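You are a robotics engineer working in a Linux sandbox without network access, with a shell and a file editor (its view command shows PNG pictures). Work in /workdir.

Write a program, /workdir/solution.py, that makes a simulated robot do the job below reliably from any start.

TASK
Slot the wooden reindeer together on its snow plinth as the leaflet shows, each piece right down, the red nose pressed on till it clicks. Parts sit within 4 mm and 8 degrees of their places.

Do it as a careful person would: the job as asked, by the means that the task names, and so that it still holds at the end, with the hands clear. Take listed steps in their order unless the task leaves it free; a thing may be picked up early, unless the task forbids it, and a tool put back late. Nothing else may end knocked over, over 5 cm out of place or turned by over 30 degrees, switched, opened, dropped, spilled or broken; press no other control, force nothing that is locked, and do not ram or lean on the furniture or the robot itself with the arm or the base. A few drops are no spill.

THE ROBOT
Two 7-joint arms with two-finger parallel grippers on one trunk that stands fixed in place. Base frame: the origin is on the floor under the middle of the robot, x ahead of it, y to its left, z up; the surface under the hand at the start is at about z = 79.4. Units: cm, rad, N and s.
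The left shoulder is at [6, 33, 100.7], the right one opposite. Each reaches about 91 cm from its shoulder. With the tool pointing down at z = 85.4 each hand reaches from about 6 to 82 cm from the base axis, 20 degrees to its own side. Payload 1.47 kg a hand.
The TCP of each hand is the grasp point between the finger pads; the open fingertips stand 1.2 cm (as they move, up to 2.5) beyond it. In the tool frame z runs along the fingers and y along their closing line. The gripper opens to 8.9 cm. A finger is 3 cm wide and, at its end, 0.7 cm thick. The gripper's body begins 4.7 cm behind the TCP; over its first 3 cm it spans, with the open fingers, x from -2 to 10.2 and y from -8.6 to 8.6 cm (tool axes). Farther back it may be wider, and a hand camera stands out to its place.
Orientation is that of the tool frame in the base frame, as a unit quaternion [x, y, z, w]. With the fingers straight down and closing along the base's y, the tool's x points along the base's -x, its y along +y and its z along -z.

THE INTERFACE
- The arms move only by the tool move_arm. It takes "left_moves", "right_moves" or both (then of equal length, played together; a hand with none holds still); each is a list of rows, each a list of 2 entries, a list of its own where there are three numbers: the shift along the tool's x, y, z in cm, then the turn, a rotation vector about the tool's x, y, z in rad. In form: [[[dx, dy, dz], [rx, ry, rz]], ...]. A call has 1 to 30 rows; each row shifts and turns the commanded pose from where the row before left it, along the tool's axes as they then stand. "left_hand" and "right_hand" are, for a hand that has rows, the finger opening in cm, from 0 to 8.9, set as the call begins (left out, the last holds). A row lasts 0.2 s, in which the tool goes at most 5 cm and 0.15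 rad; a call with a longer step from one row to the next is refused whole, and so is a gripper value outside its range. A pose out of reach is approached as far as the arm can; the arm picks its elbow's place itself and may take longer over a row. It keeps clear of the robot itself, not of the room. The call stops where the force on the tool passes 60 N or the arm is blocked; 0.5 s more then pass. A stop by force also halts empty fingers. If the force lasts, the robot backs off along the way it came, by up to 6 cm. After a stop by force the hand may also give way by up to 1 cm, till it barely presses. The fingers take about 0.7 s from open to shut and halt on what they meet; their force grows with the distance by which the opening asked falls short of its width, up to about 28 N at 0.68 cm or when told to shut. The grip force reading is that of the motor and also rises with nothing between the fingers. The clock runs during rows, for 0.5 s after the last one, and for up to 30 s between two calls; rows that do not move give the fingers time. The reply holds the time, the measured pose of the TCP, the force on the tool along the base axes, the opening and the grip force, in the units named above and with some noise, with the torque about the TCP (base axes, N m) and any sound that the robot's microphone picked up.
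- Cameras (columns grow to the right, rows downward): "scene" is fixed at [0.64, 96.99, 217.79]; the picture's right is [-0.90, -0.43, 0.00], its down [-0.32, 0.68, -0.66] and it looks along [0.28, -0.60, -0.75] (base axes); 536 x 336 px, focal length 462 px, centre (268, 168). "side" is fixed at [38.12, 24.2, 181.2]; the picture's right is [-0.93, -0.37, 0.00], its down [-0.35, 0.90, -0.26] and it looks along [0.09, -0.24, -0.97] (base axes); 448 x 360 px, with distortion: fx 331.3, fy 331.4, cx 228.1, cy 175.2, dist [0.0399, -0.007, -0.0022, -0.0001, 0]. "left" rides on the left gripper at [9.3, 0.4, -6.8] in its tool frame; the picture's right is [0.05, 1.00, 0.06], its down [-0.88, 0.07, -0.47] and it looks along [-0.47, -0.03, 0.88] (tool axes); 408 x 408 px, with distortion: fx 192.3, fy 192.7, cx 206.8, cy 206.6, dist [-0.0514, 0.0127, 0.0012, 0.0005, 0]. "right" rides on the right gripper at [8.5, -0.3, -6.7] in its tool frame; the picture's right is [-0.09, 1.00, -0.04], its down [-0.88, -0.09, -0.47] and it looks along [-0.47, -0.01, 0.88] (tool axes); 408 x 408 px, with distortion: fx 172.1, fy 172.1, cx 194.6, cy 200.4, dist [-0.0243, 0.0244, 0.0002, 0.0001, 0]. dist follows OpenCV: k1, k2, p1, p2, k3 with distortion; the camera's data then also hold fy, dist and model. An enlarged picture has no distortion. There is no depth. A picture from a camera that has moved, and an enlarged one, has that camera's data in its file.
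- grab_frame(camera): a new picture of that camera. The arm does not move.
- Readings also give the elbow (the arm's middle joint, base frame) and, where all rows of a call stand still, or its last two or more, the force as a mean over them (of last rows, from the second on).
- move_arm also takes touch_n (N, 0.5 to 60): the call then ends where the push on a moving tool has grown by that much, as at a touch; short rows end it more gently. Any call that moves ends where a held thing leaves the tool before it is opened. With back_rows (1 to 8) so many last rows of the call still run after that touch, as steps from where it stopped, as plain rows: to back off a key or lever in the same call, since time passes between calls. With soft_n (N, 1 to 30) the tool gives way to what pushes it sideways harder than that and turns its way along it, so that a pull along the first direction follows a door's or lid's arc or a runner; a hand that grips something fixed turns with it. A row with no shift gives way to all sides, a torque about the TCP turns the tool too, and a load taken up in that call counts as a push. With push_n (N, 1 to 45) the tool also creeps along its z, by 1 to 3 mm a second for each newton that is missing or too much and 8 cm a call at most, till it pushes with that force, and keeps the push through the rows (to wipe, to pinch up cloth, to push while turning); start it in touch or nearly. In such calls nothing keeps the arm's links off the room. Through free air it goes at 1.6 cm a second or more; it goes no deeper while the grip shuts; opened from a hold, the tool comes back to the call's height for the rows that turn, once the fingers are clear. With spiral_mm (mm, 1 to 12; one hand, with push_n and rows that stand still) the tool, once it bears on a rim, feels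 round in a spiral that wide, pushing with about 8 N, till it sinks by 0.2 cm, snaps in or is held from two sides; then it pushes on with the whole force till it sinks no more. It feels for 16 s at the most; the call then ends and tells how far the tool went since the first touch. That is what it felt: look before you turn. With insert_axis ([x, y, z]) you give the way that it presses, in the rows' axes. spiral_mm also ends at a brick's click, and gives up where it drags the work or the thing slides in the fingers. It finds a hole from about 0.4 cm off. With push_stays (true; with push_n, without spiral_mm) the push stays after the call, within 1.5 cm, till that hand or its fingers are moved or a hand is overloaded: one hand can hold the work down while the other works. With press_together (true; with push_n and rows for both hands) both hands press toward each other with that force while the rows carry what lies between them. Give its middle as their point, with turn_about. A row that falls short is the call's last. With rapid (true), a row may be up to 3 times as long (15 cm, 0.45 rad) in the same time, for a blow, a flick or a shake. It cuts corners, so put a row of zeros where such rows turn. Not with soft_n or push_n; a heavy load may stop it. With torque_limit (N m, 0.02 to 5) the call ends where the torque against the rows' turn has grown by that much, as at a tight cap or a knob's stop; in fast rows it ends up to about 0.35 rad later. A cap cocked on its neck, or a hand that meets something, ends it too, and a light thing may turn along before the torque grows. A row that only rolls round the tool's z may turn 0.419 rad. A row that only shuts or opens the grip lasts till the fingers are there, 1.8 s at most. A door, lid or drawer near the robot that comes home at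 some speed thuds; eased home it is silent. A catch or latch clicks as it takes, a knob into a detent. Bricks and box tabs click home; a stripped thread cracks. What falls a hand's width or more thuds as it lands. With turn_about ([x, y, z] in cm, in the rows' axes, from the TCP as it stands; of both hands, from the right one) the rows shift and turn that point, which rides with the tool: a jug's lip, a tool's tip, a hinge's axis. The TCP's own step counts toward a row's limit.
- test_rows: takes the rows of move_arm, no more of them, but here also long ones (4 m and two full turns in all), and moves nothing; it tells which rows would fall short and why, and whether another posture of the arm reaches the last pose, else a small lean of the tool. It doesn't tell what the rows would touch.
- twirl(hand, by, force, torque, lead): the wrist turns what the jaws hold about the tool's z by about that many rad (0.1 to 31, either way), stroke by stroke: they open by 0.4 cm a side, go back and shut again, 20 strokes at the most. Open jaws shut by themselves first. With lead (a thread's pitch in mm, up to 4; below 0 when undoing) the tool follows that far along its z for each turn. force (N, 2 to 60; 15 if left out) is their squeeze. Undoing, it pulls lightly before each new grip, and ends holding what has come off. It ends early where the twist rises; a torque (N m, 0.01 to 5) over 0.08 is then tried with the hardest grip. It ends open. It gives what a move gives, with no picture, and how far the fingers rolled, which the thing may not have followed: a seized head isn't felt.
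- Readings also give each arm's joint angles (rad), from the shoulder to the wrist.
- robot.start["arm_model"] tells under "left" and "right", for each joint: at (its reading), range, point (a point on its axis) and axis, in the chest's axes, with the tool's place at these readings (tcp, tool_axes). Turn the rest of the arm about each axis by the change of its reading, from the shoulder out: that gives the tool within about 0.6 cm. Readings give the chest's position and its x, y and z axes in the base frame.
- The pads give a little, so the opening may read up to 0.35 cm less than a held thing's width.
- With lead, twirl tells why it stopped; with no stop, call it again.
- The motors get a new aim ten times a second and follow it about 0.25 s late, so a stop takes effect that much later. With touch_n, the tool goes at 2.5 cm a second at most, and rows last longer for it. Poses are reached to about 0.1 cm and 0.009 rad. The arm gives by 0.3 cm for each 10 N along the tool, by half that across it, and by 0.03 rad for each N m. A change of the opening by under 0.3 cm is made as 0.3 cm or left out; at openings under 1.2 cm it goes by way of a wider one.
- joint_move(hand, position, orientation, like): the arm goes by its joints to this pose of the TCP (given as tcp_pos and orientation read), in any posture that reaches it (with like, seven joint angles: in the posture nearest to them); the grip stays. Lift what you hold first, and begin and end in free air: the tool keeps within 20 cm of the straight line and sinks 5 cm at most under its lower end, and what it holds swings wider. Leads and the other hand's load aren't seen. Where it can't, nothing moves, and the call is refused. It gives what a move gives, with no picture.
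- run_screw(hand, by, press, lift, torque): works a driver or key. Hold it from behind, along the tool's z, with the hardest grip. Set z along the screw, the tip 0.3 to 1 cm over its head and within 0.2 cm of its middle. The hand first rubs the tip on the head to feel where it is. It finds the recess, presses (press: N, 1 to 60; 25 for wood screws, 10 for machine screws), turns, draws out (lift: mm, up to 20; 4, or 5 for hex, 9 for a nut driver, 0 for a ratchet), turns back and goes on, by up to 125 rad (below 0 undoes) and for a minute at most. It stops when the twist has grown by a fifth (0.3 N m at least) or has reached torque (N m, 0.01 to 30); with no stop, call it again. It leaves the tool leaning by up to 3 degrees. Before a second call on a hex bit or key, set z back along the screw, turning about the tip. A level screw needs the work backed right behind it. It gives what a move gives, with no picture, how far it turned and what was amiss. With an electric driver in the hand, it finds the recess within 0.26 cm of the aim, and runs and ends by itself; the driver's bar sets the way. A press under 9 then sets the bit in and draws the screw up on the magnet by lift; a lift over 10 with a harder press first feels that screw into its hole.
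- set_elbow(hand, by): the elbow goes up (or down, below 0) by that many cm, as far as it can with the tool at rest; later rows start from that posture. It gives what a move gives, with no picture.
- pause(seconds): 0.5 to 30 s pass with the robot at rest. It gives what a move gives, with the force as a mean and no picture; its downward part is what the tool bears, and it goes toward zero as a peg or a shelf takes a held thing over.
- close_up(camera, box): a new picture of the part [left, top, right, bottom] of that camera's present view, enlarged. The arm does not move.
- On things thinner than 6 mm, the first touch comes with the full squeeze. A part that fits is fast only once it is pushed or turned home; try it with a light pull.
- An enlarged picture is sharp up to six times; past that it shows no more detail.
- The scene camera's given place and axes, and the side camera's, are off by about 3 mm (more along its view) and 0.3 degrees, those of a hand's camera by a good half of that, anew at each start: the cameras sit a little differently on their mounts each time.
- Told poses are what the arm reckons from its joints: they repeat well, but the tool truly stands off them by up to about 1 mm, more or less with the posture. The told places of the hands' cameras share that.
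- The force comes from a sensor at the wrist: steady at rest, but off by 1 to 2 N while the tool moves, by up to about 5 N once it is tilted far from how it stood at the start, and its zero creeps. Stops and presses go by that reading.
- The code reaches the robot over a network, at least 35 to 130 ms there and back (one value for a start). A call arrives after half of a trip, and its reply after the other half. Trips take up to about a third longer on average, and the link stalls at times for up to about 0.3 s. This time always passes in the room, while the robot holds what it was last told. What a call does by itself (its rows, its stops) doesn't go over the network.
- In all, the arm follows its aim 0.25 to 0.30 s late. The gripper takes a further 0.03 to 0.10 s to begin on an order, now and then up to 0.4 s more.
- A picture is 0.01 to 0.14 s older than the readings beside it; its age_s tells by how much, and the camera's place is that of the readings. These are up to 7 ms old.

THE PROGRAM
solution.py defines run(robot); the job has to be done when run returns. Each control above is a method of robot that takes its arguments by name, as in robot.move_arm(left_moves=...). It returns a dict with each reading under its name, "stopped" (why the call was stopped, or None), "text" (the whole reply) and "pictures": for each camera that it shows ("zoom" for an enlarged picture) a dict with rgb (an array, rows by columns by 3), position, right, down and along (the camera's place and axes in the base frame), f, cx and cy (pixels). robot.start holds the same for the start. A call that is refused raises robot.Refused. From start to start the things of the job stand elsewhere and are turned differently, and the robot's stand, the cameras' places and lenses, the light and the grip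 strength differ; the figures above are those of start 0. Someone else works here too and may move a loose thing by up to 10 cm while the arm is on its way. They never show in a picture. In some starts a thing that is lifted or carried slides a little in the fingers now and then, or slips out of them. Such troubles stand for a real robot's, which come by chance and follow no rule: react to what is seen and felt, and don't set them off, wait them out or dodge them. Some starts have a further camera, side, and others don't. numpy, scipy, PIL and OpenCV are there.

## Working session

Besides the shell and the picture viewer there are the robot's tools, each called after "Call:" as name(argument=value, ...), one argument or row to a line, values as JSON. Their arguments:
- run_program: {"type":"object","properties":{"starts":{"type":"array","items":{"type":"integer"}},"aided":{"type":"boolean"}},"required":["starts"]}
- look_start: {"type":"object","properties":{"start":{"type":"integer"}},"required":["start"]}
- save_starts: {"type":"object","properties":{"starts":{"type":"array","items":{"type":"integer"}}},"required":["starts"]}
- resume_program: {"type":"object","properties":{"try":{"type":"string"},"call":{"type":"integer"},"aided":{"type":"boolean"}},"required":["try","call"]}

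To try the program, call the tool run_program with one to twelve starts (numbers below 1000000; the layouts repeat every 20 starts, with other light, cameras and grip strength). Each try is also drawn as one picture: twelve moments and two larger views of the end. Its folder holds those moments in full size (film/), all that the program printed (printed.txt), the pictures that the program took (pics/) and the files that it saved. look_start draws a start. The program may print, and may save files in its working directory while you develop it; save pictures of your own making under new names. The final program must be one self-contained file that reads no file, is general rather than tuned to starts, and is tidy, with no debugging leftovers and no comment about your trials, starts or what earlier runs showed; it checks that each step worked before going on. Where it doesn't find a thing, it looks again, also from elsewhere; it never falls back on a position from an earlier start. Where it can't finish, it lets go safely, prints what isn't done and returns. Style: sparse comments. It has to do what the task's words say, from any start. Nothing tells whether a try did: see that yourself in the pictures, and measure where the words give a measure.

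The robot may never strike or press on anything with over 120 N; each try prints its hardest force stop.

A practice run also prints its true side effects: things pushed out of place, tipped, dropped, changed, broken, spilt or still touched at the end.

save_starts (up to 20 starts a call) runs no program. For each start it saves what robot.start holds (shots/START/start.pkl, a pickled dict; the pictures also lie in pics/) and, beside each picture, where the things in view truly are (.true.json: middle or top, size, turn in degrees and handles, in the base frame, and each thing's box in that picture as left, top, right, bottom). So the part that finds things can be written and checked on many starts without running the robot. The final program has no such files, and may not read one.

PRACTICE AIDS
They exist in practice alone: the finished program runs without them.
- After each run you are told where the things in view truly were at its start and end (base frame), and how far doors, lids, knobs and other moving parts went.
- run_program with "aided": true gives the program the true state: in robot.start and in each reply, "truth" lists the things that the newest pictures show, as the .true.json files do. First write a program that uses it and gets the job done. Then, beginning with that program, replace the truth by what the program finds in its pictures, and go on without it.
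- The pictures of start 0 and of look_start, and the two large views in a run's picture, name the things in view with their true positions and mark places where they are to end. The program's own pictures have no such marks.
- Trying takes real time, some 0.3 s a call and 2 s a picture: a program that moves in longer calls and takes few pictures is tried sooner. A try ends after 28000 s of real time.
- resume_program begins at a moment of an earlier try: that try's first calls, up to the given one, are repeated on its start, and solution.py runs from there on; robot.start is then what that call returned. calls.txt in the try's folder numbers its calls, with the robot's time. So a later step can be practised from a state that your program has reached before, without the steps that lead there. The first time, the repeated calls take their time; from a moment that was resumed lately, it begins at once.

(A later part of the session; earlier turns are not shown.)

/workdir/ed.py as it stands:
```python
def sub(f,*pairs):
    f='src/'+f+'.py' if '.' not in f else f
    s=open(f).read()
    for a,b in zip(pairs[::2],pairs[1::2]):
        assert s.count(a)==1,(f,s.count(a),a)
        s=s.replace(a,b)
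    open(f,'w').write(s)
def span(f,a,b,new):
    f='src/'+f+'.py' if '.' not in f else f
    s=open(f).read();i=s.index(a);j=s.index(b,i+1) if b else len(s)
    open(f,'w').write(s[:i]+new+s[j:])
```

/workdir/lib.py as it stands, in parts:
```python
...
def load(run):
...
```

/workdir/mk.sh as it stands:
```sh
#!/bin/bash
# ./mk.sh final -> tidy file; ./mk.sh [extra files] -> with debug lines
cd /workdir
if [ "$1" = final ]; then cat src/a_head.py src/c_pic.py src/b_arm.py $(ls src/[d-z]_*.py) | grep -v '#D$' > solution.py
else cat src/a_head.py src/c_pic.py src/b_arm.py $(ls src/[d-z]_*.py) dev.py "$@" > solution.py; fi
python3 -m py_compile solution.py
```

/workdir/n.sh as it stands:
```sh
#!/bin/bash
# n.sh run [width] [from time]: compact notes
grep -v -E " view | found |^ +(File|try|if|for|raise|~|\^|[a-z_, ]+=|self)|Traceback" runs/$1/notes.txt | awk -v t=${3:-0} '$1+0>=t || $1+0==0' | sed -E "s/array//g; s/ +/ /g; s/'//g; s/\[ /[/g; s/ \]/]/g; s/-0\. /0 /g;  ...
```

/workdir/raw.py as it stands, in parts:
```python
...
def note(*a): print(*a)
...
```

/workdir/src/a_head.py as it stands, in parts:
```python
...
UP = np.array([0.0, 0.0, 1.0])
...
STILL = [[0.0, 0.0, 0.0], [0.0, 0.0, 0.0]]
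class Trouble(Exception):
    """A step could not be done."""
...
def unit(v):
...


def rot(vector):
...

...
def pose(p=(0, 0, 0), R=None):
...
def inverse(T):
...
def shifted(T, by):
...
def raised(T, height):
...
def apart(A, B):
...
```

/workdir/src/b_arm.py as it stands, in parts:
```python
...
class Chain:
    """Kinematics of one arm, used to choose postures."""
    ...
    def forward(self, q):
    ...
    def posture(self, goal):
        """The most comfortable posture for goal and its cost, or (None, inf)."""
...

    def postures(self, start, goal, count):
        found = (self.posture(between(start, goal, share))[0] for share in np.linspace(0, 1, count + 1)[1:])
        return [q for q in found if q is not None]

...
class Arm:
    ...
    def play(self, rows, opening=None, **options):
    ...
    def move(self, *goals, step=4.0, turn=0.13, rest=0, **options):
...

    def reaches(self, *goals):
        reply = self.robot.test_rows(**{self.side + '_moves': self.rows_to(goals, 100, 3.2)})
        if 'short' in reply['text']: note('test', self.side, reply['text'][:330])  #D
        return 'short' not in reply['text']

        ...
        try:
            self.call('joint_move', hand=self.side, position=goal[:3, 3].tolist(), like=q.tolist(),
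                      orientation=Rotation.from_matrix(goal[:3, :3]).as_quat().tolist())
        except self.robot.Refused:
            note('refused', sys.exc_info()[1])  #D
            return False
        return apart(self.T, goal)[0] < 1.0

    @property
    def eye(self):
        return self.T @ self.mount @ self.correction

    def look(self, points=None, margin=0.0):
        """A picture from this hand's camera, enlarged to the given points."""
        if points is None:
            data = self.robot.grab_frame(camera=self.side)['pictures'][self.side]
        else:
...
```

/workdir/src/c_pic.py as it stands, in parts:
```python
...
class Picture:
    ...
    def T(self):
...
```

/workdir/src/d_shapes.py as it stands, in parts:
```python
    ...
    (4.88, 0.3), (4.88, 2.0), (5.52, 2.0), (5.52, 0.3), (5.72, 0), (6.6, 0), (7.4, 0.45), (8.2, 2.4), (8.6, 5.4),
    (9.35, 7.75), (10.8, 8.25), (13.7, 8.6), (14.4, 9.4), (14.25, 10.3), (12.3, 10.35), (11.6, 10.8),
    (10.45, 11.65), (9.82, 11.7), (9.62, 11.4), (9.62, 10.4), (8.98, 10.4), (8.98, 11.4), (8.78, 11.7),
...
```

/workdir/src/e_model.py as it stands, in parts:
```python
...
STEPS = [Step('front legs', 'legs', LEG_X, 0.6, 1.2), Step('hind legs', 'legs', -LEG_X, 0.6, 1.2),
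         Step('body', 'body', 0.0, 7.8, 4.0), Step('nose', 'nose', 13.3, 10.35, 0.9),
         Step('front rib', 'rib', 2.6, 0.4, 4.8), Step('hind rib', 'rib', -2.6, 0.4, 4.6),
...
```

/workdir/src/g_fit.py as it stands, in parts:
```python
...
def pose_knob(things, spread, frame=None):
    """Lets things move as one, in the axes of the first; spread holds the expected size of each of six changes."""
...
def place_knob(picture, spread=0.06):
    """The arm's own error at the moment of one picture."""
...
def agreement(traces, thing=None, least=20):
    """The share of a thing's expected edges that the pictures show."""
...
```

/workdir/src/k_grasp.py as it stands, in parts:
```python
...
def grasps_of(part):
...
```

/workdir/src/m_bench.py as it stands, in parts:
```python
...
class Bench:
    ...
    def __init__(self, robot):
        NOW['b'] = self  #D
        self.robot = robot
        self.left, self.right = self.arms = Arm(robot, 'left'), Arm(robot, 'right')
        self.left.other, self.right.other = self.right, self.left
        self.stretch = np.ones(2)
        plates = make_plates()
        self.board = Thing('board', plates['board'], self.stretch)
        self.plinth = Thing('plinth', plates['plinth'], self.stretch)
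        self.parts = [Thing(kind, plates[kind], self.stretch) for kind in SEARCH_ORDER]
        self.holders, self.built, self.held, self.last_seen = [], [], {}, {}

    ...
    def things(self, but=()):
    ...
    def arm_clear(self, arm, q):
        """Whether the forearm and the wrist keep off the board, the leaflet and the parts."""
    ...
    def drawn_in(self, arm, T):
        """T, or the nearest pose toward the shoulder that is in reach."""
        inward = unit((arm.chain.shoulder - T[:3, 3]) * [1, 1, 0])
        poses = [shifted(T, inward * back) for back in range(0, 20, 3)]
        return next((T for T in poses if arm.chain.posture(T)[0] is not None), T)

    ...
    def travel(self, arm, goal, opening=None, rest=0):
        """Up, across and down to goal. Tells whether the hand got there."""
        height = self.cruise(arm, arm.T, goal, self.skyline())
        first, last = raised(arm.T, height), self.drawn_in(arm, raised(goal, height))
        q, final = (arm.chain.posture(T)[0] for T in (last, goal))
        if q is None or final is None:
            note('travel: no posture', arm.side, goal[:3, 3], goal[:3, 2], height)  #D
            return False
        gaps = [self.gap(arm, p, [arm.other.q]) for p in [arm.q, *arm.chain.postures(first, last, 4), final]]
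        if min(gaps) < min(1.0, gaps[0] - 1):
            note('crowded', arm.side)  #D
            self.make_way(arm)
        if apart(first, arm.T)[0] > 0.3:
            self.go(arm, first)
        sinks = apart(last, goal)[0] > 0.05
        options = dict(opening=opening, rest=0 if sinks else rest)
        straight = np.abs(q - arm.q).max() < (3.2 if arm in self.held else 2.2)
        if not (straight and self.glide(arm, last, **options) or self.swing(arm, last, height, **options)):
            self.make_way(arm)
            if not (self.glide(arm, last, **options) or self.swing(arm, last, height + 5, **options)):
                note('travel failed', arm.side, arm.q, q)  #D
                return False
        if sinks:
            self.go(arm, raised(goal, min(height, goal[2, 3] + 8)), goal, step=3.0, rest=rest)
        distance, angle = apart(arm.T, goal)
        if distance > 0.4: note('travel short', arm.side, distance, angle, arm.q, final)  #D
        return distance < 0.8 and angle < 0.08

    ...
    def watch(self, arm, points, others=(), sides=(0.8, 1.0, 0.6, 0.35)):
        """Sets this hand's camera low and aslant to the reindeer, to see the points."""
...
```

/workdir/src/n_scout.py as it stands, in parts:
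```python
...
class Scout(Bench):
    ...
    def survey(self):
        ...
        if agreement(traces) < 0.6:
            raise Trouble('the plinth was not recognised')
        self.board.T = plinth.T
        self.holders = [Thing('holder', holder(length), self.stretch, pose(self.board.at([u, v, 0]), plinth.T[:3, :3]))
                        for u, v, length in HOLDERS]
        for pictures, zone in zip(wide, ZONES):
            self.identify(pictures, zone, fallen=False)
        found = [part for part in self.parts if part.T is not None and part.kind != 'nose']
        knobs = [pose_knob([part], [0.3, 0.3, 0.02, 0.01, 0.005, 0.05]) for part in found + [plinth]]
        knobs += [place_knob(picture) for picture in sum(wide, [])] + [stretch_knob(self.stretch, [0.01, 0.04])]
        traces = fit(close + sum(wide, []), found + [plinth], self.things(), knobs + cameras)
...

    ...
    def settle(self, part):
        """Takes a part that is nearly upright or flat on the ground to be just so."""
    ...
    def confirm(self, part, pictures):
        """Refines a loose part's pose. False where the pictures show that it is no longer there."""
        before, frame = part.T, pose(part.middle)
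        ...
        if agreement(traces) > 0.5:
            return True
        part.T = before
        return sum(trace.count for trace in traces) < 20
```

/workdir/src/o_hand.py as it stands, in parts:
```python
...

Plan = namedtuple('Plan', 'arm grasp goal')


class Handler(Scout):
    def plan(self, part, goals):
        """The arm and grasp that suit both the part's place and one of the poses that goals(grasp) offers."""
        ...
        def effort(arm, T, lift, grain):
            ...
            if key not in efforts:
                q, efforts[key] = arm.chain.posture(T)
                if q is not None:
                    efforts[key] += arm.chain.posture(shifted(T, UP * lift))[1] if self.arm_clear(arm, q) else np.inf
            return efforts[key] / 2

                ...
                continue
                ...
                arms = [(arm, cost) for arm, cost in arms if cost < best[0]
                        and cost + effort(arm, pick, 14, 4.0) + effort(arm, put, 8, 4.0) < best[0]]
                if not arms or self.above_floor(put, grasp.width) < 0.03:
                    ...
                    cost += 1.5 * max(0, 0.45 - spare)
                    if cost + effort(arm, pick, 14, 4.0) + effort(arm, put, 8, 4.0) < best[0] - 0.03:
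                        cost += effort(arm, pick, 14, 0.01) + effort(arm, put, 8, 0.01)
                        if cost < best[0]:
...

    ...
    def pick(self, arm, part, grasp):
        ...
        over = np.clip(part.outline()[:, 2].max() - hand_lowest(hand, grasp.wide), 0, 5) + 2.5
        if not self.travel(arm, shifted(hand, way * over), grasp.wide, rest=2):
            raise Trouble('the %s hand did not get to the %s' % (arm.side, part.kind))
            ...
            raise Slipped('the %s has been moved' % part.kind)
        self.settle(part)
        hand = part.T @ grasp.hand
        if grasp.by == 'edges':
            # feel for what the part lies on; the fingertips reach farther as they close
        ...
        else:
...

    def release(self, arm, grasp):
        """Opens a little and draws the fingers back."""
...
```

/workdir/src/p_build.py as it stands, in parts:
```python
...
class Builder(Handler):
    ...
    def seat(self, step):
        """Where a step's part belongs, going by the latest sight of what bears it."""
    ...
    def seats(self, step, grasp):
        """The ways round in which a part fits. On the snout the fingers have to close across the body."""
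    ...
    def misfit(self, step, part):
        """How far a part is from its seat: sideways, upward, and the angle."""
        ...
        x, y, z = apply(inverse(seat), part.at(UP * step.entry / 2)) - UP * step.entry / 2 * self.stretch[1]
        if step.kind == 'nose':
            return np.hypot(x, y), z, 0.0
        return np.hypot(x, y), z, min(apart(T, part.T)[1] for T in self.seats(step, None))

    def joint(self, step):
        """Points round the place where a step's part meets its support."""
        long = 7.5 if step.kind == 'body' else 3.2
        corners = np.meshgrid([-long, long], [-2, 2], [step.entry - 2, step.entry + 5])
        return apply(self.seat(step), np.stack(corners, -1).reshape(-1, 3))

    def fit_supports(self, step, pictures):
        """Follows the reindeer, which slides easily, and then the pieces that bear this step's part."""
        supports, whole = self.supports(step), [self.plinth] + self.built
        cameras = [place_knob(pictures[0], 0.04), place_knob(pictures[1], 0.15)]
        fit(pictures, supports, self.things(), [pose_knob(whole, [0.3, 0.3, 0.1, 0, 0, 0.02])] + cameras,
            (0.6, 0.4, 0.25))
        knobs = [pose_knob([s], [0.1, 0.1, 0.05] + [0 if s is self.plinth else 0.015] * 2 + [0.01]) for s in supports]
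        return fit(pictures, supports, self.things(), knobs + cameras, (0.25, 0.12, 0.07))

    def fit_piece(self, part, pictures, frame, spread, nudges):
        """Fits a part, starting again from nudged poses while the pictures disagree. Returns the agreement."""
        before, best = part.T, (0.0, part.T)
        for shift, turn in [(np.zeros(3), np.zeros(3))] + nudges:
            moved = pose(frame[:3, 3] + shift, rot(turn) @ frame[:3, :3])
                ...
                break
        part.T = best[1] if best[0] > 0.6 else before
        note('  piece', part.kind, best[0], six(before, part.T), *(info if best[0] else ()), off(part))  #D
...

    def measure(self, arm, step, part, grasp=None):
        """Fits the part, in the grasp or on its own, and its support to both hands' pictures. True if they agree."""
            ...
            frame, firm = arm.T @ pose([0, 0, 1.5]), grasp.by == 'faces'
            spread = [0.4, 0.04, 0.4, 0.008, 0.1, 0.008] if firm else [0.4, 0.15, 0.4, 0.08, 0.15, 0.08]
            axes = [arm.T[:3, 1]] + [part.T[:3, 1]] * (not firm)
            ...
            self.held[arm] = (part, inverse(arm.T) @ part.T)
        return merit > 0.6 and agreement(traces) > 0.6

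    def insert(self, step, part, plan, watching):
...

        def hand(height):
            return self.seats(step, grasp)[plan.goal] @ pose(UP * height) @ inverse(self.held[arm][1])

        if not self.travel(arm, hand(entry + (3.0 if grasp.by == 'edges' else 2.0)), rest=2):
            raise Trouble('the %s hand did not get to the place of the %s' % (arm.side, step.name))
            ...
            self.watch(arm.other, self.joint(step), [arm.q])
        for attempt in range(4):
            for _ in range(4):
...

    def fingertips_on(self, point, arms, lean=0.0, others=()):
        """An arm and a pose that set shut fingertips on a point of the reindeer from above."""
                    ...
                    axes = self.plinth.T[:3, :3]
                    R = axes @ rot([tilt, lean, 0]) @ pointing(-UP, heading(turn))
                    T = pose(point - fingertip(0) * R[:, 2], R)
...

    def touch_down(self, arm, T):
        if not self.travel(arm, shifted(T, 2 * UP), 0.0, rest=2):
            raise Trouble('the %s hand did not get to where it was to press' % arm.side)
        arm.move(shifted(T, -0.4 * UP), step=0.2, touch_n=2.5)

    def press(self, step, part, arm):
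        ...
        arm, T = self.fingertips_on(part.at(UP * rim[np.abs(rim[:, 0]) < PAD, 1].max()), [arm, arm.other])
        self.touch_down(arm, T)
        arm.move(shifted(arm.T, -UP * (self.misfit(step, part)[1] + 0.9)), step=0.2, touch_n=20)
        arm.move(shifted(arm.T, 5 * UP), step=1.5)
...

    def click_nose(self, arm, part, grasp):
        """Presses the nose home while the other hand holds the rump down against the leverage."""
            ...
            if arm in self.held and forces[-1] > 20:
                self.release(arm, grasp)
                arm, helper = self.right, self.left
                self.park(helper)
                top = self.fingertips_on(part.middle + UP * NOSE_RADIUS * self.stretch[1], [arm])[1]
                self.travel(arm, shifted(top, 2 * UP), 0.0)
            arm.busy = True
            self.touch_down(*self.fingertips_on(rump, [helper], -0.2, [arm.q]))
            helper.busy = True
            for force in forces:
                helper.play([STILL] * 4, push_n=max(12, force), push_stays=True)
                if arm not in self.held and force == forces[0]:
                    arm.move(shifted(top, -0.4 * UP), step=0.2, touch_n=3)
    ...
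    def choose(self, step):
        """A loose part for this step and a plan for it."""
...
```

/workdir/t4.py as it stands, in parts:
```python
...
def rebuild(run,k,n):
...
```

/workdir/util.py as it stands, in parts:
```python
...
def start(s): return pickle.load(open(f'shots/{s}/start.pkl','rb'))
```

View /workdir/start0/pics/000_side.png

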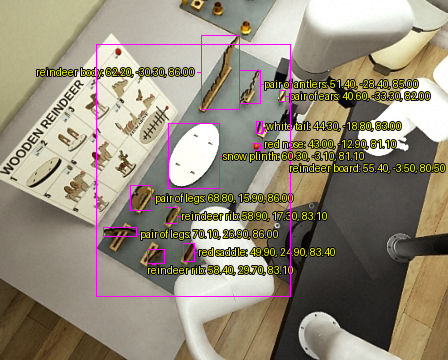

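```bash
cd /workdir && ./n.sh 010_start9 220 | tail -12; cat > t6.py <<'E'
from t4 import *
d,P=load('010_start9');k=len(d['fits'])-1
b,pics=rebuild('010_start9',k,9)
b.built=sorted([p for p in b.parts if p.kind=='legs'],key=lambda p:p.T[1,3])
part=b.parts[0];print(part.T,b.level,b.stretch,b.right.chain.shoulder, b.right.chain.range)
step=STEPS[2]
seen=set()
for g in grasps_of(part):
    pick=part.T@g.hand;put=b.seat(step)@g.hand
    key=(tuple(np.round(pick[:3,2],1)),tuple(np.round(pick[:3,0])))
    if key in seen: continue
    seen.add(key);c=b.right.chain
    print(round(g.cost,2),g.hand[:3,3],pick[:3,2],pick[:3,0],[ (round(np.linalg.norm(T[:3,3]-25*T[:3,2]-c.shoulder),1),round(c.posture(T)[1],2)) for T in (pick,shifted(pick,UP*5),shifted(pick,UP*14),put,shifted(put,UP*8))])
E
python3 t6.py 2>&1 | sed 's/np.float64//g'
```

```text
 140.8 grip .63 .64 [.2 .2 .4] [.05 -.01 -.06]
 153.5 piece legs .97 [-.02 -.02 .01 -.12 -.17 -.22] [80 .89 264 1.0] true [-.04 0  -.08] 0
 153.5 measure #6 [168 .95 178 .98] [[.01 .08 -.03 0  0  .07]] [.03 -.06 -.03]
 155.3 piece legs .96 [.03 -.01 0 -.04 -.11 -.03] [84 .83 312 1.0] true [-.02 -.07 -.08] 1
 155.3 measure #7 [154 .97 170 .99] [[-.01 .01 0  0  0  -.03]] [.03 -.07 -.03]
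 159.8 ! left move_arm [-.1 -.3 .3] row 10 left hand: touch
 159.8 down [.09 .02 .01]
 163.0 piece legs .97 [. .05 -.02 -.09 .33 -.21] [105 .9 289 1.0] true [-.03 -.03 -.05] 0
 163.0 measure #8 [135 .98 132 .98] [[.04 -.04 .01 0  0  .13]] [.02 -.09 -.02]
 163.0 SEATED hind legs .05 .0 .5
 163.0 NO PLAN body [1042 595 592 0] 6.31

[[  0.238   0.971  -0.003  76.57 ]
 [ -0.971   0.238  -0.002 -21.024]
 [ -0.001   0.003   1.     79.735]
 [  0.      0.      0.      1.   ]] 79.73815654915461 [1.061 1.008] [  5.987 -32.992 100.7  ] [[-3.054  3.054]
 [-2.025  2.059]
 [-3.054  3.054]
 [-0.052  3.159]
 [-3.054  3.054]
 [-1.658  3.107]
 [-3.054  3.054]]
0.41 [2.667 0.    4.179] [ 0.003  0.002 -1.   ] [-0.238  0.971  0.001] [((72.2), inf), ((72.9), inf), ((75.1), inf), ((69.5), (0.01)), ((71.8), inf)]
0.41 [2.667 0.    4.179] [ 0.003  0.002 -1.   ] [ 0.238 -0.971 -0.001] [((72.2), inf), ((72.9), inf), ((75.1), inf), ((69.5), (0.01)), ((71.8), inf)]
0.52 [2.697 0.    4.257] [ 0.062 -0.239 -0.969] [-0.23   0.942 -0.247] [((71.7), (0.43)), ((72.4), inf), ((74.5), inf), ((71.0), (0.25)), ((73.2), inf)]
0.52 [2.697 0.    4.257] [ 0.062 -0.239 -0.969] [ 0.23  -0.942  0.247] [((71.7), (0.43)), ((72.4), inf), ((74.5), inf), ((71.0), (0.25)), ((73.2), inf)]
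0.59 [2.962 0.    4.864] [-0.056  0.242 -0.969] [-0.231  0.941  0.248] [((73.2), inf), ((73.9), inf), ((76.0), inf), ((68.3), (0.0)), ((70.6), (0.13))]
0.59 [2.962 0.    4.864] [-0.056  0.242 -0.969] [ 0.231 -0.941 -0.248] [((73.2), inf), ((73.9), inf), ((76.0), inf), ((68.3), (0.0)), ((70.6), (0.13))]
0.73 [2.406 0.    4.635] [ 0.117 -0.464 -0.878] [-0.207  0.853 -0.479] [((71.7), (0.45)), ((72.2), inf), ((74.1), inf), ((72.7), inf), ((74.7), inf)]
0.73 [2.406 0.    4.635] [ 0.117 -0.464 -0.878] [ 0.207 -0.853  0.479] [((71.7), (0.45)), ((72.2), inf), ((74.1), inf), ((72.7), inf), ((74.7), inf)]
1.03 [2.389 0.    5.115] [ 0.173 -0.696 -0.697] [-0.163  0.678 -0.717] [((72.1), inf), ((72.4), inf), ((73.7), inf), ((74.6), inf), ((76.1), inf)]
1.03 [2.389 0.    5.115] [ 0.173 -0.696 -0.697] [ 0.163 -0.678  0.717] [((72.1), inf), ((72.4), inf), ((73.7), inf), ((74.6), inf), ((76.1), inf)]
1.05 [ 0.871 -0.     4.375] [-0.111  0.467 -0.877] [-0.21   0.852  0.48 ] [((73.8), inf), ((74.3), inf), ((76.1), inf), ((67.2), (0.0)), ((69.3), (0.0))]
1.05 [ 0.871 -0.     4.375] [-0.111  0.467 -0.877] [ 0.21  -0.852 -0.48 ] [((73.8), inf), ((74.3), inf), ((76.1), inf), ((67.2), (0.0)), ((69.3), (0.0))]
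1.46 [4.599 0.    5.611] [ 0.218 -0.886 -0.409] [-0.094  0.398 -0.912] [((72.7), inf), ((72.5), inf), ((73.1), inf), ((75.2), inf), ((76.0), inf)]
1.46 [4.599 0.    5.611] [ 0.218 -0.886 -0.409] [ 0.094 -0.398  0.912] [((72.7), inf), ((72.5), inf), ((73.1), inf), ((75.2), inf), ((76.0), inf)]
```

```bash
cd /workdir && cat > t7.py <<'E'
from t4 import *
s=start(9);c=Chain(s,'right')
print(c.points,c.axes,c.at,c.tool)
for e in np.arange(0,1.2,.1):
    T,p,a=c.forward(np.array([1,0.3,0.2,e,0,1.3,0]));print(round(e,1),np.linalg.norm(T[:3,3]-25*T[:3,2]-c.shoulder).round(2),end='; ')
print()
for n in range(40):
    T=things(n);o=[]
    for name,side in(('reindeer body',-1),('pair of legs',1),('snow plinth',1),('snow plinth',-1)):
        w=[np.array(t['centre'])+[0,0,{'reindeer body':-1.7,'pair of legs':5,'snow plinth':14}[name]+25] for t in T.get(name,[])]
        o.append(max([np.linalg.norm(x-[6,33*side,100.7]) for x in w] or [0]).round(1) if w else 0)
    print(n,*o,end=' | ')
E
python3 t7.py
```

```text
[[  6.   -33.     0.  ]
 [  6.   -33.     0.  ]
 [  6.47 -47.49  25.46]
 [ 10.58 -44.62  27.02]
 [ 37.49 -22.58  31.83]
 [ 37.49 -22.58  31.83]
 [ 42.92 -17.27  22.12]] [[ 0.     0.     1.   ]
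 [-0.999 -0.033  0.   ]
 [ 0.016 -0.495  0.869]
 [-0.623  0.675  0.396]
 [ 0.713  0.698 -0.067]
 [-0.699  0.715 -0.001]
 [ 0.    -0.001 -1.   ]] [ 1.603 -0.518 -0.926  1.973 -0.408  1.504 -2.367] [[ -1.     -0.      0.     42.93 ]
 [ -0.      1.     -0.001 -17.28 ]
 [  0.     -0.001  -1.      7.14 ]
 [  0.      0.      0.      1.   ]]
0.0 70.94; 0.1 71.58; 0.2 72.05; 0.3 72.34; 0.4 72.45; 0.5 72.39; 0.6 72.16; 0.7 71.75; 0.8 71.16; 0.9 70.41; 1.0 69.49; 1.1 68.39; 
0 56.9 66.9 68.0 65.0 | 1 49.0 63.5 62.0 59.6 | 2 52.1 68.0 65.8 60.1 | 3 54.0 61.6 64.3 60.9 | 4 45.5 53.3 56.0 57.7 | 5 42.2 54.1 57.8 53.4 | 6 39.9 67.3 57.7 56.0 | 7 45.1 57.6 58.6 55.8 | 8 61.5 66.0 70.1 66.3 | 9 72.3 61.9 70.1 70.8 | 10 49.6 54.9 62.4 52.2 | 11 49.4 50.9 58.1 54.0 | 12 45.7 61.1 67.5 50.0 | 13 61.5 59.0 65.0 63.9 | 14 60.8 68.5 69.4 69.0 | 15 55.1 60.8 64.6 61.3 | 16 49.1 64.3 65.2 59.3 | 17 63.8 75.4 70.1 73.2 | 18 50.4 63.8 64.7 58.5 | 19 66.1 60.4 65.3 67.3 | 20 56.9 66.9 68.0 64.9 | 21 49.0 63.5 62.0 59.6 | 22 52.1 68.0 65.8 60.1 | 23 54.0 61.6 64.3 60.9 | 24 45.5 53.3 56.0 57.7 | 25 42.2 54.1 57.8 53.4 | 26 39.9 67.3 57.7 56.0 | 27 45.1 57.6 58.6 55.8 | 28 61.5 66.0 70.1 66.3 | 29 72.3 61.9 70.1 70.8 | 30 49.6 54.9 62.4 52.2 | 31 49.4 50.9 58.1 54.0 | 32 45.7 61.1 67.5 50.0 | 33 61.5 59.0 65.0 63.9 | 34 60.8 68.5 69.4 69.0 | 35 55.1 60.8 64.6 61.3 | 36 49.1 64.3 65.2 59.3 | 37 63.8 75.5 70.2 73.1 | 38 50.4 63.8 64.7 58.5 | 39 66.1 60.4 65.3 67.3 | 
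```

```bash
cd /workdir && cp -r src src_bak3 && ./n.sh 010_start1 230 | tail -42; ./n.sh 009_start12 200 | tail -40
```

```text
 220.8 grip 1.93 1.95 [.3 .2 -.1] [.04 -.07 .09]
 228.3 piece nose .92 [.03 -.08 -.15 0 . .] [35 .89 15 .75] true [0  -.07 -.29] 0
 228.3 measure #16 [75 .96 148 .95] [[.14 -.03 .04 .02 .08 .08]] [-.01 .06 -.07]
 230.1 piece nose .8 [.02 .01 0 0 . .] [36 .83 15 .55] true [.04 -.11 -.23] 0
 230.1 measure #17 [69 .94 144 .93] [[.03 .03 .03 -.01 .02 .01]] [-.01 .03 -.05]
 234.2 down [.02 .21 .]
 234.2 crowded left
 245.0 ! left move_arm [.6 .1 .9] row 13 left hand: touch
 248.1 ! right move_arm [-1.2 -3.4 4.3] heard: snap
 248.1 nose 6 [-1.2 -3.4 4.3] [-.8 3.6 11.7] [52.52 -14.8 92.82] [57.04 3.11 87.6]
 254.7 crowded left
 263.9 piece nose 1.0 [-.04 -.16 -.1 0 0 .] [39 1.0] true [-.02 -.13 -.24] 0
 263.9 measure #18 [150 .94] [[.01 .05 .01 -.13 -.02 -.54]] [0 .01 -.02]
 263.9 SEATED nose .15 .11 .0
 263.9 plan rib left faces 1.83 1.1 .58 tip [-1.86 0 1.9] .69 .13 pick [.23 .94 -.25] [-.06 -.24 -.97] put [-.94 .24 -.24] [.23 -.06 -.97] [1200 899 502 862] 11.52
 287.1 confirm rib #19 .96 [75] [.05 .02 -.01 -.51 .01 -.54]
 291.9 grip .6 .58 [.8 -.2 .5] [.07 .11 -.04]
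 299.5 ! left joint_move [.3 -1.6 -.2] heard: thud | stopped left hand: the held thing left the tool; the commanded pose is now the measured one
 299.5 SLIPPED the rib slipped out of the fingers [-12.77 -4.37 27.54]
 309.6 confirm antlers #20 .0 [] [. 0 . 0 . .]
 309.6 confirm saddle #21 .78 [102 118 77] [.02 .04 .04 .29 -.06 .26]
 309.6 confirm rib #22 .82 [66 151] [.11 .04 .08 .45 .03 -.21]
 309.6 confirm ears #23 .0 [] [. 0 . 0 . .]
 309.6 FOUND rib .87 [-17.92 3.15 1.25] y [.02 -.4 .92] z [0 -.92 -.4] true [-.14 .05 .02] 110
 309.6 search rib [-25.13 -1.13 -16.49 7.51] #24
 309.6 plan rib left edges 2.34 1.7 4.69 tip [-.14 .57 1.73] .83 .48 pick [.41 .01 .91] [.91 -.09 -.4] put [.04 .7 -.72] [-.3 -.68 -.67] [1148 536 430 47] 7.0
 342.6 confirm rib #25 .79 [148] [.03 -.02 -.09 -.03 .14 -.04]
 350.2 grip 4.72 4.69 [1.8 -.4 .3] [-.13 .05 -.39]
 360.1 piece rib .74 [-.05 -.5 .1 -3.6 .54 1.55] [0 0 -.] [-.05 -.19 -.] [96 .39 139 .99] true [-.11 -.3  -.] 3
 360.1 measure #26 [149 .81 421 .97] [[.16 -.04 .19 -.47 -.37 -.29]] [.2 -.28 .03]
 363.2 piece rib .61 [-.01 -.02 -.1 -2.8 .45 1.4] [130 .6 163 .61] true [-.06 -.18 -.09] 1
 363.2 measure #27 [109 .71 412 .96] [[-.02 -.01 .05 -.48 -.2  -.06]] [.25 -.24 .03]
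 365.9 piece rib .73 [. .15 -.01 1.28 -.14 -.47] [128 .7 156 .75] true [-.04 -.05 -.11] 3
 365.9 measure #28 [154 .67 417 .76] [[-.11 0  .04 .18 -.17 .32]] [.22 -.14 -.04]
 368.7 piece rib .77 [-.05 -.15 -.17 1.63 -.11 -.92] [130 .53 166 .95] true [-.09 -.27 -.23] 2
 368.7 measure #29 [168 .8 426 .61] [[.2  .02 .13 1.01 .07 .49]] [.2 -.29 -.32]
 376.4 ! left move_arm [1.6 -.1 1.3] row 20 left hand: touch
 376.4 down [.01 -.83 .]
 379.7 piece rib .6 [.04 .36 .43 -.2 .42 -.35] [75 .67 116 .56] true [.04 .16 .14] 0
 379.7 measure #30 [167 .57 314 .13] [[-.14 .03 .11 -.31 -.27 .2]] [.06 -.04 .06]
<run_path>.Trouble: the front rib does not sit right

 46.8 survey #0 [100.89 96.35] [body .92 legs .88 legs .89 antlers .91 saddle .85 rib .91 rib .89 ears .87 tail .88] [[-.1  -.11 .19] [.17 -.01 -.3]]
 75.3 pushed [-11.5 -.03 3.17 127.33 -126.89 .16]
 76.1 [[48.4 -16.1 81.5] -99.0 0]
 76.1 plan legs left .77 .5 tip [.33 0 8.13] [.25 0 -.97] 2.0 2.0 [-.91 -.34 -.24] [.22 .09 -.97] [-.96 .15 -.25] [.25 -.04 -.97]
 90.3 confirm legs #1 .83 [150] [.01 .12 .01 .18 .24 1.74]
 95.1 grip .6 [-.1 .1 -.7] [.03 .02 -.08 .21 -.25 .05]
 98.0 ! left move_arm [-.3 0 -.6] heard: thud | row 3 left hand: the held thing left the tool; the commanded pose is now the measured one
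 98.0 the legs slipped out of the fingers
 98.0 plan legs left .35 .29 tip [. 0 7.81] [. 0 -1.] 2.0 2.0 [-.98 -.22 .] [0 0 -1.] [-.99 .16 -.] [. 0 -1.]
 112.4 confirm legs #2 .82 [131] [.13 .06 -.01 .14 .05 -.09]
 117.2 grip .6 [.2 0 .1] [.03 .01 -.01 -.21 -.27 .37]
 122.4 ! left move_arm [.1 -.1 -.4] heard: thud | row 7 left hand: the held thing left the tool; the commanded pose is now the measured one
 122.4 the legs slipped out of the fingers
ValueError: not enough values to unpack expected 2 got 0
```

```bash
cd /workdir && cat > e1.py <<'E'
from ed import *
sub('d_shapes',"(14.25, 10.3), (12.3, 10.35)","(14.2, 10.42), (12.2, 10.42)")
sub('e_model',"13.3, 10.35, 0.9","13.4, 10.42, 0.9")
sub('b_arm','''    def postures(self, start''','''    def eased(self, T, most):
        """T, with the fingers leaning outward by up to `most` where the arm would be at full stretch."""
        wrist = T[:3, 3] - 25 * T[:3, 2] - self.shoulder
        lean = np.clip((np.linalg.norm(wrist) - 71.0) / 25, 0, most)
        return pose(T[:3, 3], rot(lean * unit(np.cross(T[:3, 2], wrist))) @ T[:3, :3])

    def postures(self, start''')
sub('m_bench','''        """T, or the nearest pose toward the shoulder that is in reach."""
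        inward = unit((arm.chain.shoulder - T[:3, 3]) * [1, 1, 0])
        poses = [shifted(T, inward * back) for back in range(0, 20, 3)]''','''        """T, or the nearest pose that is in reach."""
        inward = unit((arm.chain.shoulder - T[:3, 3]) * [1, 1, 0])
        poses = [arm.chain.eased(shifted(T, inward * back), 0.2) for back in range(0, 20, 3)]''',
'''        first, last = raised(arm.T, height), self.drawn_in(arm, raised(goal, height))
''','''        first, last = (self.drawn_in(arm, raised(T, height)) if T[2, 3] < height else T for T in (arm.T, goal))
''')
sub('o_hand','''                q, efforts[key] = arm.chain.posture(T)
                if q is not None:
                    efforts[key] += arm.chain.posture(shifted(T, UP * lift))[1] if self.arm_clear(arm, q) else np.inf
''','''                q, efforts[key] = arm.chain.posture(arm.chain.eased(T, CANT))
                if q is not None:
                    lifted = arm.chain.eased(shifted(T, UP * lift), CANT)
                    efforts[key] += arm.chain.posture(lifted)[1] if self.arm_clear(arm, q) else np.inf
''',
"effort(arm, pick, 14, 4.0) + effort(arm, put, 8, 4.0) < best[0]]","effort(arm, pick, 2.5, 4.0) + effort(arm, put, 8, 4.0) < best[0]]",
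"effort(arm, pick, 14, 4.0) + effort(arm, put, 8, 4.0) < best[0] -","effort(arm, pick, 2.5, 4.0) + effort(arm, put, 8, 4.0) < best[0] -",
"effort(arm, pick, 14, 0.01)","effort(arm, pick, 2.5, 0.01)",
"self.travel(arm, shifted(hand, way * over), grasp.wide, rest=2)","self.travel(arm, arm.chain.eased(shifted(hand, way * over), 0.15), grasp.wide, rest=2)",
'''        self.settle(part)
        hand = part.T @ grasp.hand
''','''        self.settle(part)
        hand = arm.chain.eased(part.T @ grasp.hand, CANT)
''',
"Plan = namedtuple('Plan', 'arm grasp goal')\n","Plan = namedtuple('Plan', 'arm grasp goal')\nCANT = 0.035  # how far a part may be tilted in its holder\n")
sub('n_scout','''        knobs = [pose_knob([part], [0.3, 0.3, 0.02, 0.01, 0.005, 0.05]) for part in found + [plinth]]
''','''        for part in found:
            self.settle(part)
        knobs = [pose_knob([part], [0.3, 0.3, 0.01, 0.01, 0.003, 0.05]) for part in found + [plinth]]
''')
span('p_build','    def fit_supports','    def fit_piece','''    def fit_supports(self, step, pictures):
        """Follows the reindeer, which slides easily, and then the pieces that bear this step's part."""
        supports, whole = self.supports(step), [self.plinth] + self.built
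        for part, place in self.places.items():
            part.T = self.plinth.T @ place
        cameras = [place_knob(pictures[0], 0.05), place_knob(pictures[1], 0.08)]
        fit(pictures, supports, self.things(), [pose_knob(whole, [0.3, 0.3, 0, 0, 0, 0.02])] + cameras,
            (0.6, 0.4, 0.25))
        knobs = [pose_knob([s], [0.1, 0.1, 0, 0, 0, 0.01] if s is self.plinth else [0.1, 0.1, 0.08, 0.012, 0.004, 0.006])
                 for s in supports]
        return fit(pictures, supports, self.things(), knobs + cameras, (0.25, 0.12, 0.07))

''')
sub('p_build',"[0.4, 0.04, 0.4, 0.008, 0.1, 0.008]","[0.4, 0.06, 0.4, 0, 0.1, 0]",
"        return merit > 0.6 and agreement(traces) > 0.6\n",'''        return merit > 0.5 and agreement(traces) > 0.55

    def observe(self, arm, step, part, grasp=None):
        """Measures, looking again from elsewhere while the pictures leave doubt."""
        for sides in ((0.35, 0.6), (1.2, 1.0), (0.0, 0.8), None):
            if self.measure(arm, step, part, grasp):
                return
            if sides:
                self.watch(arm.other, self.joint(step), [arm.q], sides + (0.8, 0.5))
        raise Trouble('the %s and its place were not both seen' % step.name)
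''',
"part.T = best[1] if best[0] > 0.6 else before","part.T = best[1] if best[0] > 0.5 else before",
'''        def hand(height):
            return self.seats(step, grasp)[plan.goal] @ pose(UP * height) @ inverse(self.held[arm][1])

        if not self.travel(arm, hand(entry + (3.0 if grasp.by == 'edges' else 2.0)), rest=2):''',
'''        def hand(height, twist=0.0):
            return self.seats(step, grasp)[plan.goal] @ pose(UP * height, rot(UP * twist)) @ inverse(self.held[arm][1])

        if not self.travel(arm, arm.chain.eased(hand(entry + (3.0 if grasp.by == 'edges' else 2.0)), 0.06), rest=2):''')
span('p_build','        for attempt in range(4):','    def fingertips_on','''        for twist in (0.0, 0.0, 0.012, -0.012, 0.024, -0.024):
            for _ in range(4):
                self.observe(arm, step, part, grasp)
                distance, angle = apart(arm.T, hand(entry + 0.7, twist))
                self.go(arm, hand(entry + 0.7, twist), step=1.0, turn=0.06, rest=2)
                if distance < 0.25 and angle < 0.03:
                    break
            if step.kind == 'nose':
                self.go(arm, hand(0.2), step=0.15, touch_n=2.5)
            else:
                for force in (5, 10):
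                    self.go(arm, hand(-0.6, twist), step=0.25, touch_n=force)
                    if not 0.2 < self.misfit(step, part)[1] < entry - 0.1:
                        break
            note('down', np.array(self.misfit(step, part)))  #D
            if self.misfit(step, part)[1] < max(0.45, entry - 0.9):
                return
            self.go(arm, shifted(arm.T, UP * 1.5), step=0.6, rest=2)
        raise Trouble('the %s did not go in' % step.name)

''')
sub('p_build',"def fingertips_on(self, point, arms, lean=0.0, others=()):","def fingertips_on(self, point, arms, others=()):",
"rot([tilt, lean, 0])","rot([tilt, 0, 0])")
span('p_build','    def click_nose','    @property','''    def click_nose(self, part):
        """Presses the nose home while the other hand holds the rump down against the leverage."""
        presser, helper = self.right, self.left
        top = self.fingertips_on(part.middle + UP * NOSE_RADIUS * self.stretch[1], [presser])[1]
        rump = self.supports(STEPS[-1])[0].at([-LEG_X, 0, BACK_HIGH])
        rump = self.fingertips_on(rump, [helper], [presser.chain.posture(top)[0]])[1]
        self.hover(presser, top)
        presser.busy = True
        self.hover(helper, rump)
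        helper.move(shifted(rump, -0.4 * UP), step=0.2, touch_n=2.5)
        homes = {helper: helper.T}
        helper.push(homes[helper], 12)
        presser.move(shifted(top, -0.4 * UP), step=0.2, touch_n=3)
        homes[presser] = presser.T
        for force in (6, 10, 14, *range(17, 45, 3)):
            if self.clicks > self.clicks_before:
                break
            helper.push(homes[helper], max(12, force))
            presser.push(homes[presser], force)
            note('nose', force, presser.force, helper.force, presser.T[:3, 3] - homes[presser][:3, 3], helper.T[:3, 3] - homes[helper][:3, 3])  #D
        for arm in (presser, helper):
            arm.move(shifted(homes[arm], 0.5 * UP), step=0.3)
        for arm in (helper, presser):
            arm.move(shifted(arm.T, 4 * UP), step=1.5)
        presser.busy = False
        return self.clicks > self.clicks_before

''')
sub('p_build','''    def touch_down(self, arm, T):
        if not self.travel(arm, shifted(T, 2 * UP), 0.0, rest=2):
            raise Trouble('the %s hand did not get to where it was to press' % arm.side)
        arm.move(shifted(T, -0.4 * UP), step=0.2, touch_n=2.5)
''','''    def hover(self, arm, T):
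        if not self.travel(arm, shifted(T, 2 * UP), 0.0, rest=2):
            raise Trouble('the %s hand did not get to where it was to press' % arm.side)
''','''        self.touch_down(arm, T)
''','''        self.hover(arm, T)
        arm.move(shifted(T, -0.4 * UP), step=0.2, touch_n=2.5)
''','''        if step.kind == 'nose':
            arm = self.click_nose(arm, part, grasp)
            self.watch(arm.other, self.joint(step), [arm.q])
        else:
            self.release(arm, grasp)
        for presses in range(3):
            if not self.measure(arm, step, part):
                break
''','''        self.release(arm, grasp)
        if step.kind == 'nose':
            self.observe(arm, step, part)
            note('RESTING', *self.misfit(step, part))  #D
            if not any(self.click_nose(part) for _ in range(2)):
                raise Trouble('the nose did not click')
            arm = self.right
            self.watch(arm.other, self.joint(step), [arm.q])
        for presses in range(3):
            self.observe(arm, step, part)
''','''                return True
            arm = self.press''','''                self.places[part] = inverse(self.plinth.T) @ part.T
                return True
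            arm = self.press''')
sub('m_bench',"self.holders, self.built, self.held, self.last_seen = [], [], {}, {}","self.holders, self.built, self.places, self.held, self.last_seen = [], [], {}, {}, {}")
sub('b_arm','''    def reaches(self''','''    def push(self, home, force):
        """Presses on with this force and stays over `home`, from which the load bends the arm away."""
        back = (0.8 * (home[:3, 3] - self.T[:3, 3]) + 0.01 * self.force) * [1, 1, 0]
        self.play([[(back @ self.T[:3, :3]).tolist(), STILL[1]]] + [STILL] * 3, push_n=force, push_stays=True)

    def reaches(self''')
E
python3 e1.py; grep -rn "push_stays" runs/02[4-7]_start*/calls.txt | tail -8; ls runs/027_start3; tail -20 runs/027_start3/printed.txt
```

```text
calls.txt
film
film.png
pics
printed.txt
solution.py
10 [-0.04  0.03 -0.09] [-1.2 -1.2  9.5] [ 0.6  1.6 12.7] [('body', [57.3, -6.2, 86.4], -97.0, 0), ('nose', [56.0, -16.1, 91.5], -137.0, 0)]
14 [-0.02  0.05 -0.11] [-1.1 -0.9 14.1] [ 0.6  1.7 13.8] [('body', [57.3, -6.2, 86.4], -97.0, 0), ('nose', [56.0, -16.1, 91.5], -137.0, 0)]
17 [ 0.    0.08 -0.13] [-1.6 -2.1 17.5] [ 0.5  3.2 16.5] [('body', [57.3, -6.2, 86.4], -97.0, 0), ('nose', [56.0, -16.1, 91.5], -137.0, 0)]
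20 [ 0.05  0.02 -0.14] [-0.7 -2.1 20.3] [ 0.7  2.9 19.4] [('body', [57.2, -6.3, 86.4], -97.0, 0), ('nose', [56.0, -16.2, 91.5], -137.0, 0)]
23 [-0.01  0.06 -0.17] [-1.4 -2.8 23.6] [ 0.7  4.2 23.7] [('body', [57.3, -6.2, 86.4], -97.0, 0), ('nose', [56.0, -16.1, 91.5], -137.0, 0)]
26 [-0.01  0.03 -0.18] [-1.  -3.6 24.9] [ 0.9  4.9 25.2] [('body', [57.3, -6.2, 86.4], -97.0, 0), ('nose', [56.0, -16.1, 91.4], -137.0, 0)]
   ! left [ 0.4  5.9 28. ] heard: snap
29 [ 0.03 -0.01 -0.29] [-0.8 -4.3 28.4] [ 0.5  5.7 28.2] [('body', [57.3, -6.3, 86.4], -97.0, 0), ('nose', [56.0, -16.2, 91.3], -137.0, 1)]
32 [ 0.06  0.03 -0.3 ] [-1.5 -4.7 31.7] [-0.4  6.9 31.1] [('body', [57.3, -6.3, 86.4], -97.0, 0), ('nose', [56.0, -16.2, 91.3], -137.0, 1)]
35 [ 0.01  0.03 -0.3 ] [-1.3 -5.9 35.3] [-0.7  7.5 35. ] [('body', [57.3, -6.2, 86.4], -97.0, 0), ('nose', [56.0, -16.1, 91.3], -137.0, 2)]
38 [ 0.03  0.02 -0.31] [-0.8 -5.9 38.6] [ 0.   7.8 37.4] [('body', [57.3, -6.2, 86.4], -97.0, 0), ('nose', [56.0, -16.2, 91.3], -137.0, 2)]
41 [ 0.05  0.03 -0.32] [-0.5 -5.8 41.8] [ 0.5  7.5 39.5] [('body', [57.3, -6.3, 86.4], -97.0, 0), ('nose', [56.0, -16.2, 91.3], -137.0, 1)]
44 [ 0.07  0.04 -0.33] [-1.5 -5.6 45. ] [-0.7  8.5 44.2] [('body', [57.3, -6.3, 86.4], -97.0, 0), ('nose', [56.0, -16.2, 91.3], -137.0, 1)]
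-1.29 [ 0.6  0.  -3.7]
-1.23 [-0.1  1.1 -5.4]
-1.12 [ 0.5  2.4 -7.1]
-1.03 [ 0.8  3.3 -7.9]
-0.91 [ 1.1  3.9 -8.8]
-0.81 [  1.9   4.9 -10. ]
[('body', [57.2, -6.4, 86.7], -98.0, 2), ('nose', [55.8, -16.1, 92.0], -137.0, 1)]
```

```bash
cd /workdir && sed -n '/^def run/,$p' runs/027_start3/solution.py; ./mk.sh && python3 - <<'E'
import sys; sys.argv=['x']
from t4 import *
d,P=load('010_start9');k=len(d['fits'])-1
b,pics=rebuild('010_start9',k,9)
b.built=sorted([p for p in b.parts if p.kind=='legs'],key=lambda p:p.T[1,3])
for step in STEPS[2:]:
    part,plan=b.choose(step);part.T=b.seat(step);b.built.append(part)
E
```

```text
def run(robot):
    L,R=arms(robot)
    g=tr(robot.grab_frame(camera='right'));print(g)
    u=heading(np.radians(g[0][2]));v=np.cross(UP,u)
    R.move(shifted(R.T,.15*u-.1*v));R.grip(2.8);R.move(shifted(R.T,UP*4));R.grip(0)
    c=np.array(tr(robot.grab_frame(camera='right'))[1][1])
    T=pose(c+UP*3.3,R.T[:3,:3])
    R.move(shifted(T,UP),rest=2);R.move(shifted(T,-.4*UP),step=.2,touch_n=3)
    home={R:R.T[:3,3].copy(),L:L.T[:3,3]-.1*v}
    def push(a,f,**o):
        e=a.T[:3,:3].T@((home[a]-a.T[:3,3])*[1,1,0]*.8+.01*a.force*[1,1,0])
        a.play([[[e[0],e[1],0],[0,0,0]]]+[STILL]*3,push_n=f,**o)
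    for f in (6,10,14,17,20,23,26,29,32,35,38,41,44):
        push(L,max(12,f),push_stays=True)
        push(R,f)
        print(f,(R.T[:3,3]-T[:3,3])@np.c_[u,v,UP],R.force,L.force,tr(robot.grab_frame(camera='right')))
        if R.clicks: return
    R.play([STILL]*4,push_n=1);R.move(shifted(T,UP));R.grip(2.8);R.move(shifted(T,-1.35*UP));R.grip(0)
    for i in range(6):
        R.play([[[0,0,-.15],[0,0,0]],STILL,STILL]);print((R.T[:3,3]-T[:3,3])[2].round(2),R.force)
    print(tr(robot.grab_frame(camera='right')))
plan body right faces 1.2749402553619396 0.7339786823927985 0.636676135244183 tip [1.    0.    2.077] 1.028449235993591 2.0 pick [-0.238  0.971  0.   ] [ 0.  0. -1.] put [-0.24   0.971  0.   ] [ 0.002  0.    -1.   ] [366 186 186   4] 2.126049041748047
plan nose right ball 2.7764228034935177 1.6709733552923256 2.1222537841472766 tip [0.974 0.    1.211] 0.3214745815814273 1.1510080730250658 pick [0.588 0.    0.809] [ 0.809  0.    -0.588] put [-0.142  0.57   0.809] [-0.193  0.786 -0.588] [560 157 128   1] 2.112734079360962
plan rib left faces 1.6389557153199654 1.387514419774509 0.636676135244183 tip [-2.259  0.     2.108] 0.7878333215400062 0.48472410861867543 pick [-0.232  0.941 -0.247] [ 0.059 -0.24  -0.969] put [-0.94  -0.232 -0.249] [ 0.242  0.06  -0.968] [1002  799  488  332] 6.31037974357605
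plan rib left faces 1.0820418226102257 0.8677579537806857 0.636676135244183 tip [-2.333  0.     1.982] 0.9330431466397471 0.4611494567595187 pick [ 0.097 -0.995 -0.   ] [-0.  0. -1.] put [-0.971 -0.24  -0.002] [ 0.002  0.    -1.   ] [400 395 380 323] 3.5302176475524902
plan saddle left faces 1.1663094546674977 0.8222235254054706 0.636676135244183 tip [2.333 0.    2.889] 1.839934216994564 0.46324717073318733 pick [ 0.221 -0.975  0.   ] [-0. -0. -1.] put [0.971 0.24  0.002] [ 0.002  0.    -1.   ] [534 522 519 222] 3.6905055046081543
plan tail right faces 1.196627000630807 0.833341559986714 0.636676135244183 tip [-0.061  0.     2.934] 1.5542644795020486 0.3902798432547172 pick [-0.228  0.942 -0.247] [ 0.058 -0.24  -0.969] put [-0.94  -0.232 -0.249] [ 0.242  0.06  -0.968] [388 318 242  92] 2.715949535369873
plan ears right faces 1.867086645869735 1.4814097670379858 0.636676135244183 tip [-2.116  0.     1.552] 0.7006199048336441 0.34943483131333414 pick [ 0.335 -0.909  0.247] [ 0.085 -0.232 -0.969] put [0.94  0.232 0.249] [ 0.242  0.06  -0.968] [906 602 227  39] 4.417496919631958
plan antlers right faces 1.4323890288860002 1.0608514068640846 0.636676135244183 tip [-2.839  0.     5.051] 2.0 1.62639969562381 pick [-0.21   0.946  0.247] [-0.054  0.242 -0.969] put [0.94  0.232 0.249] [ 0.242  0.06  -0.968] [130 114 114   1] 0.6271679401397705
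```

```bash
cd /workdir && python3 - <<'E'
from ed import *
sub('b_arm',"def push(self, home, force):","def push(self, home, force, **options):","push_n=force, push_stays=True)","push_n=force, **options)")
sub('p_build',"helper.push(homes[helper], 12)","helper.push(homes[helper], 12, push_stays=True)","helper.push(homes[helper], max(12, force))","helper.push(homes[helper], max(12, force), push_stays=True)")
E
./mk.sh
```

```text
(no output)
```

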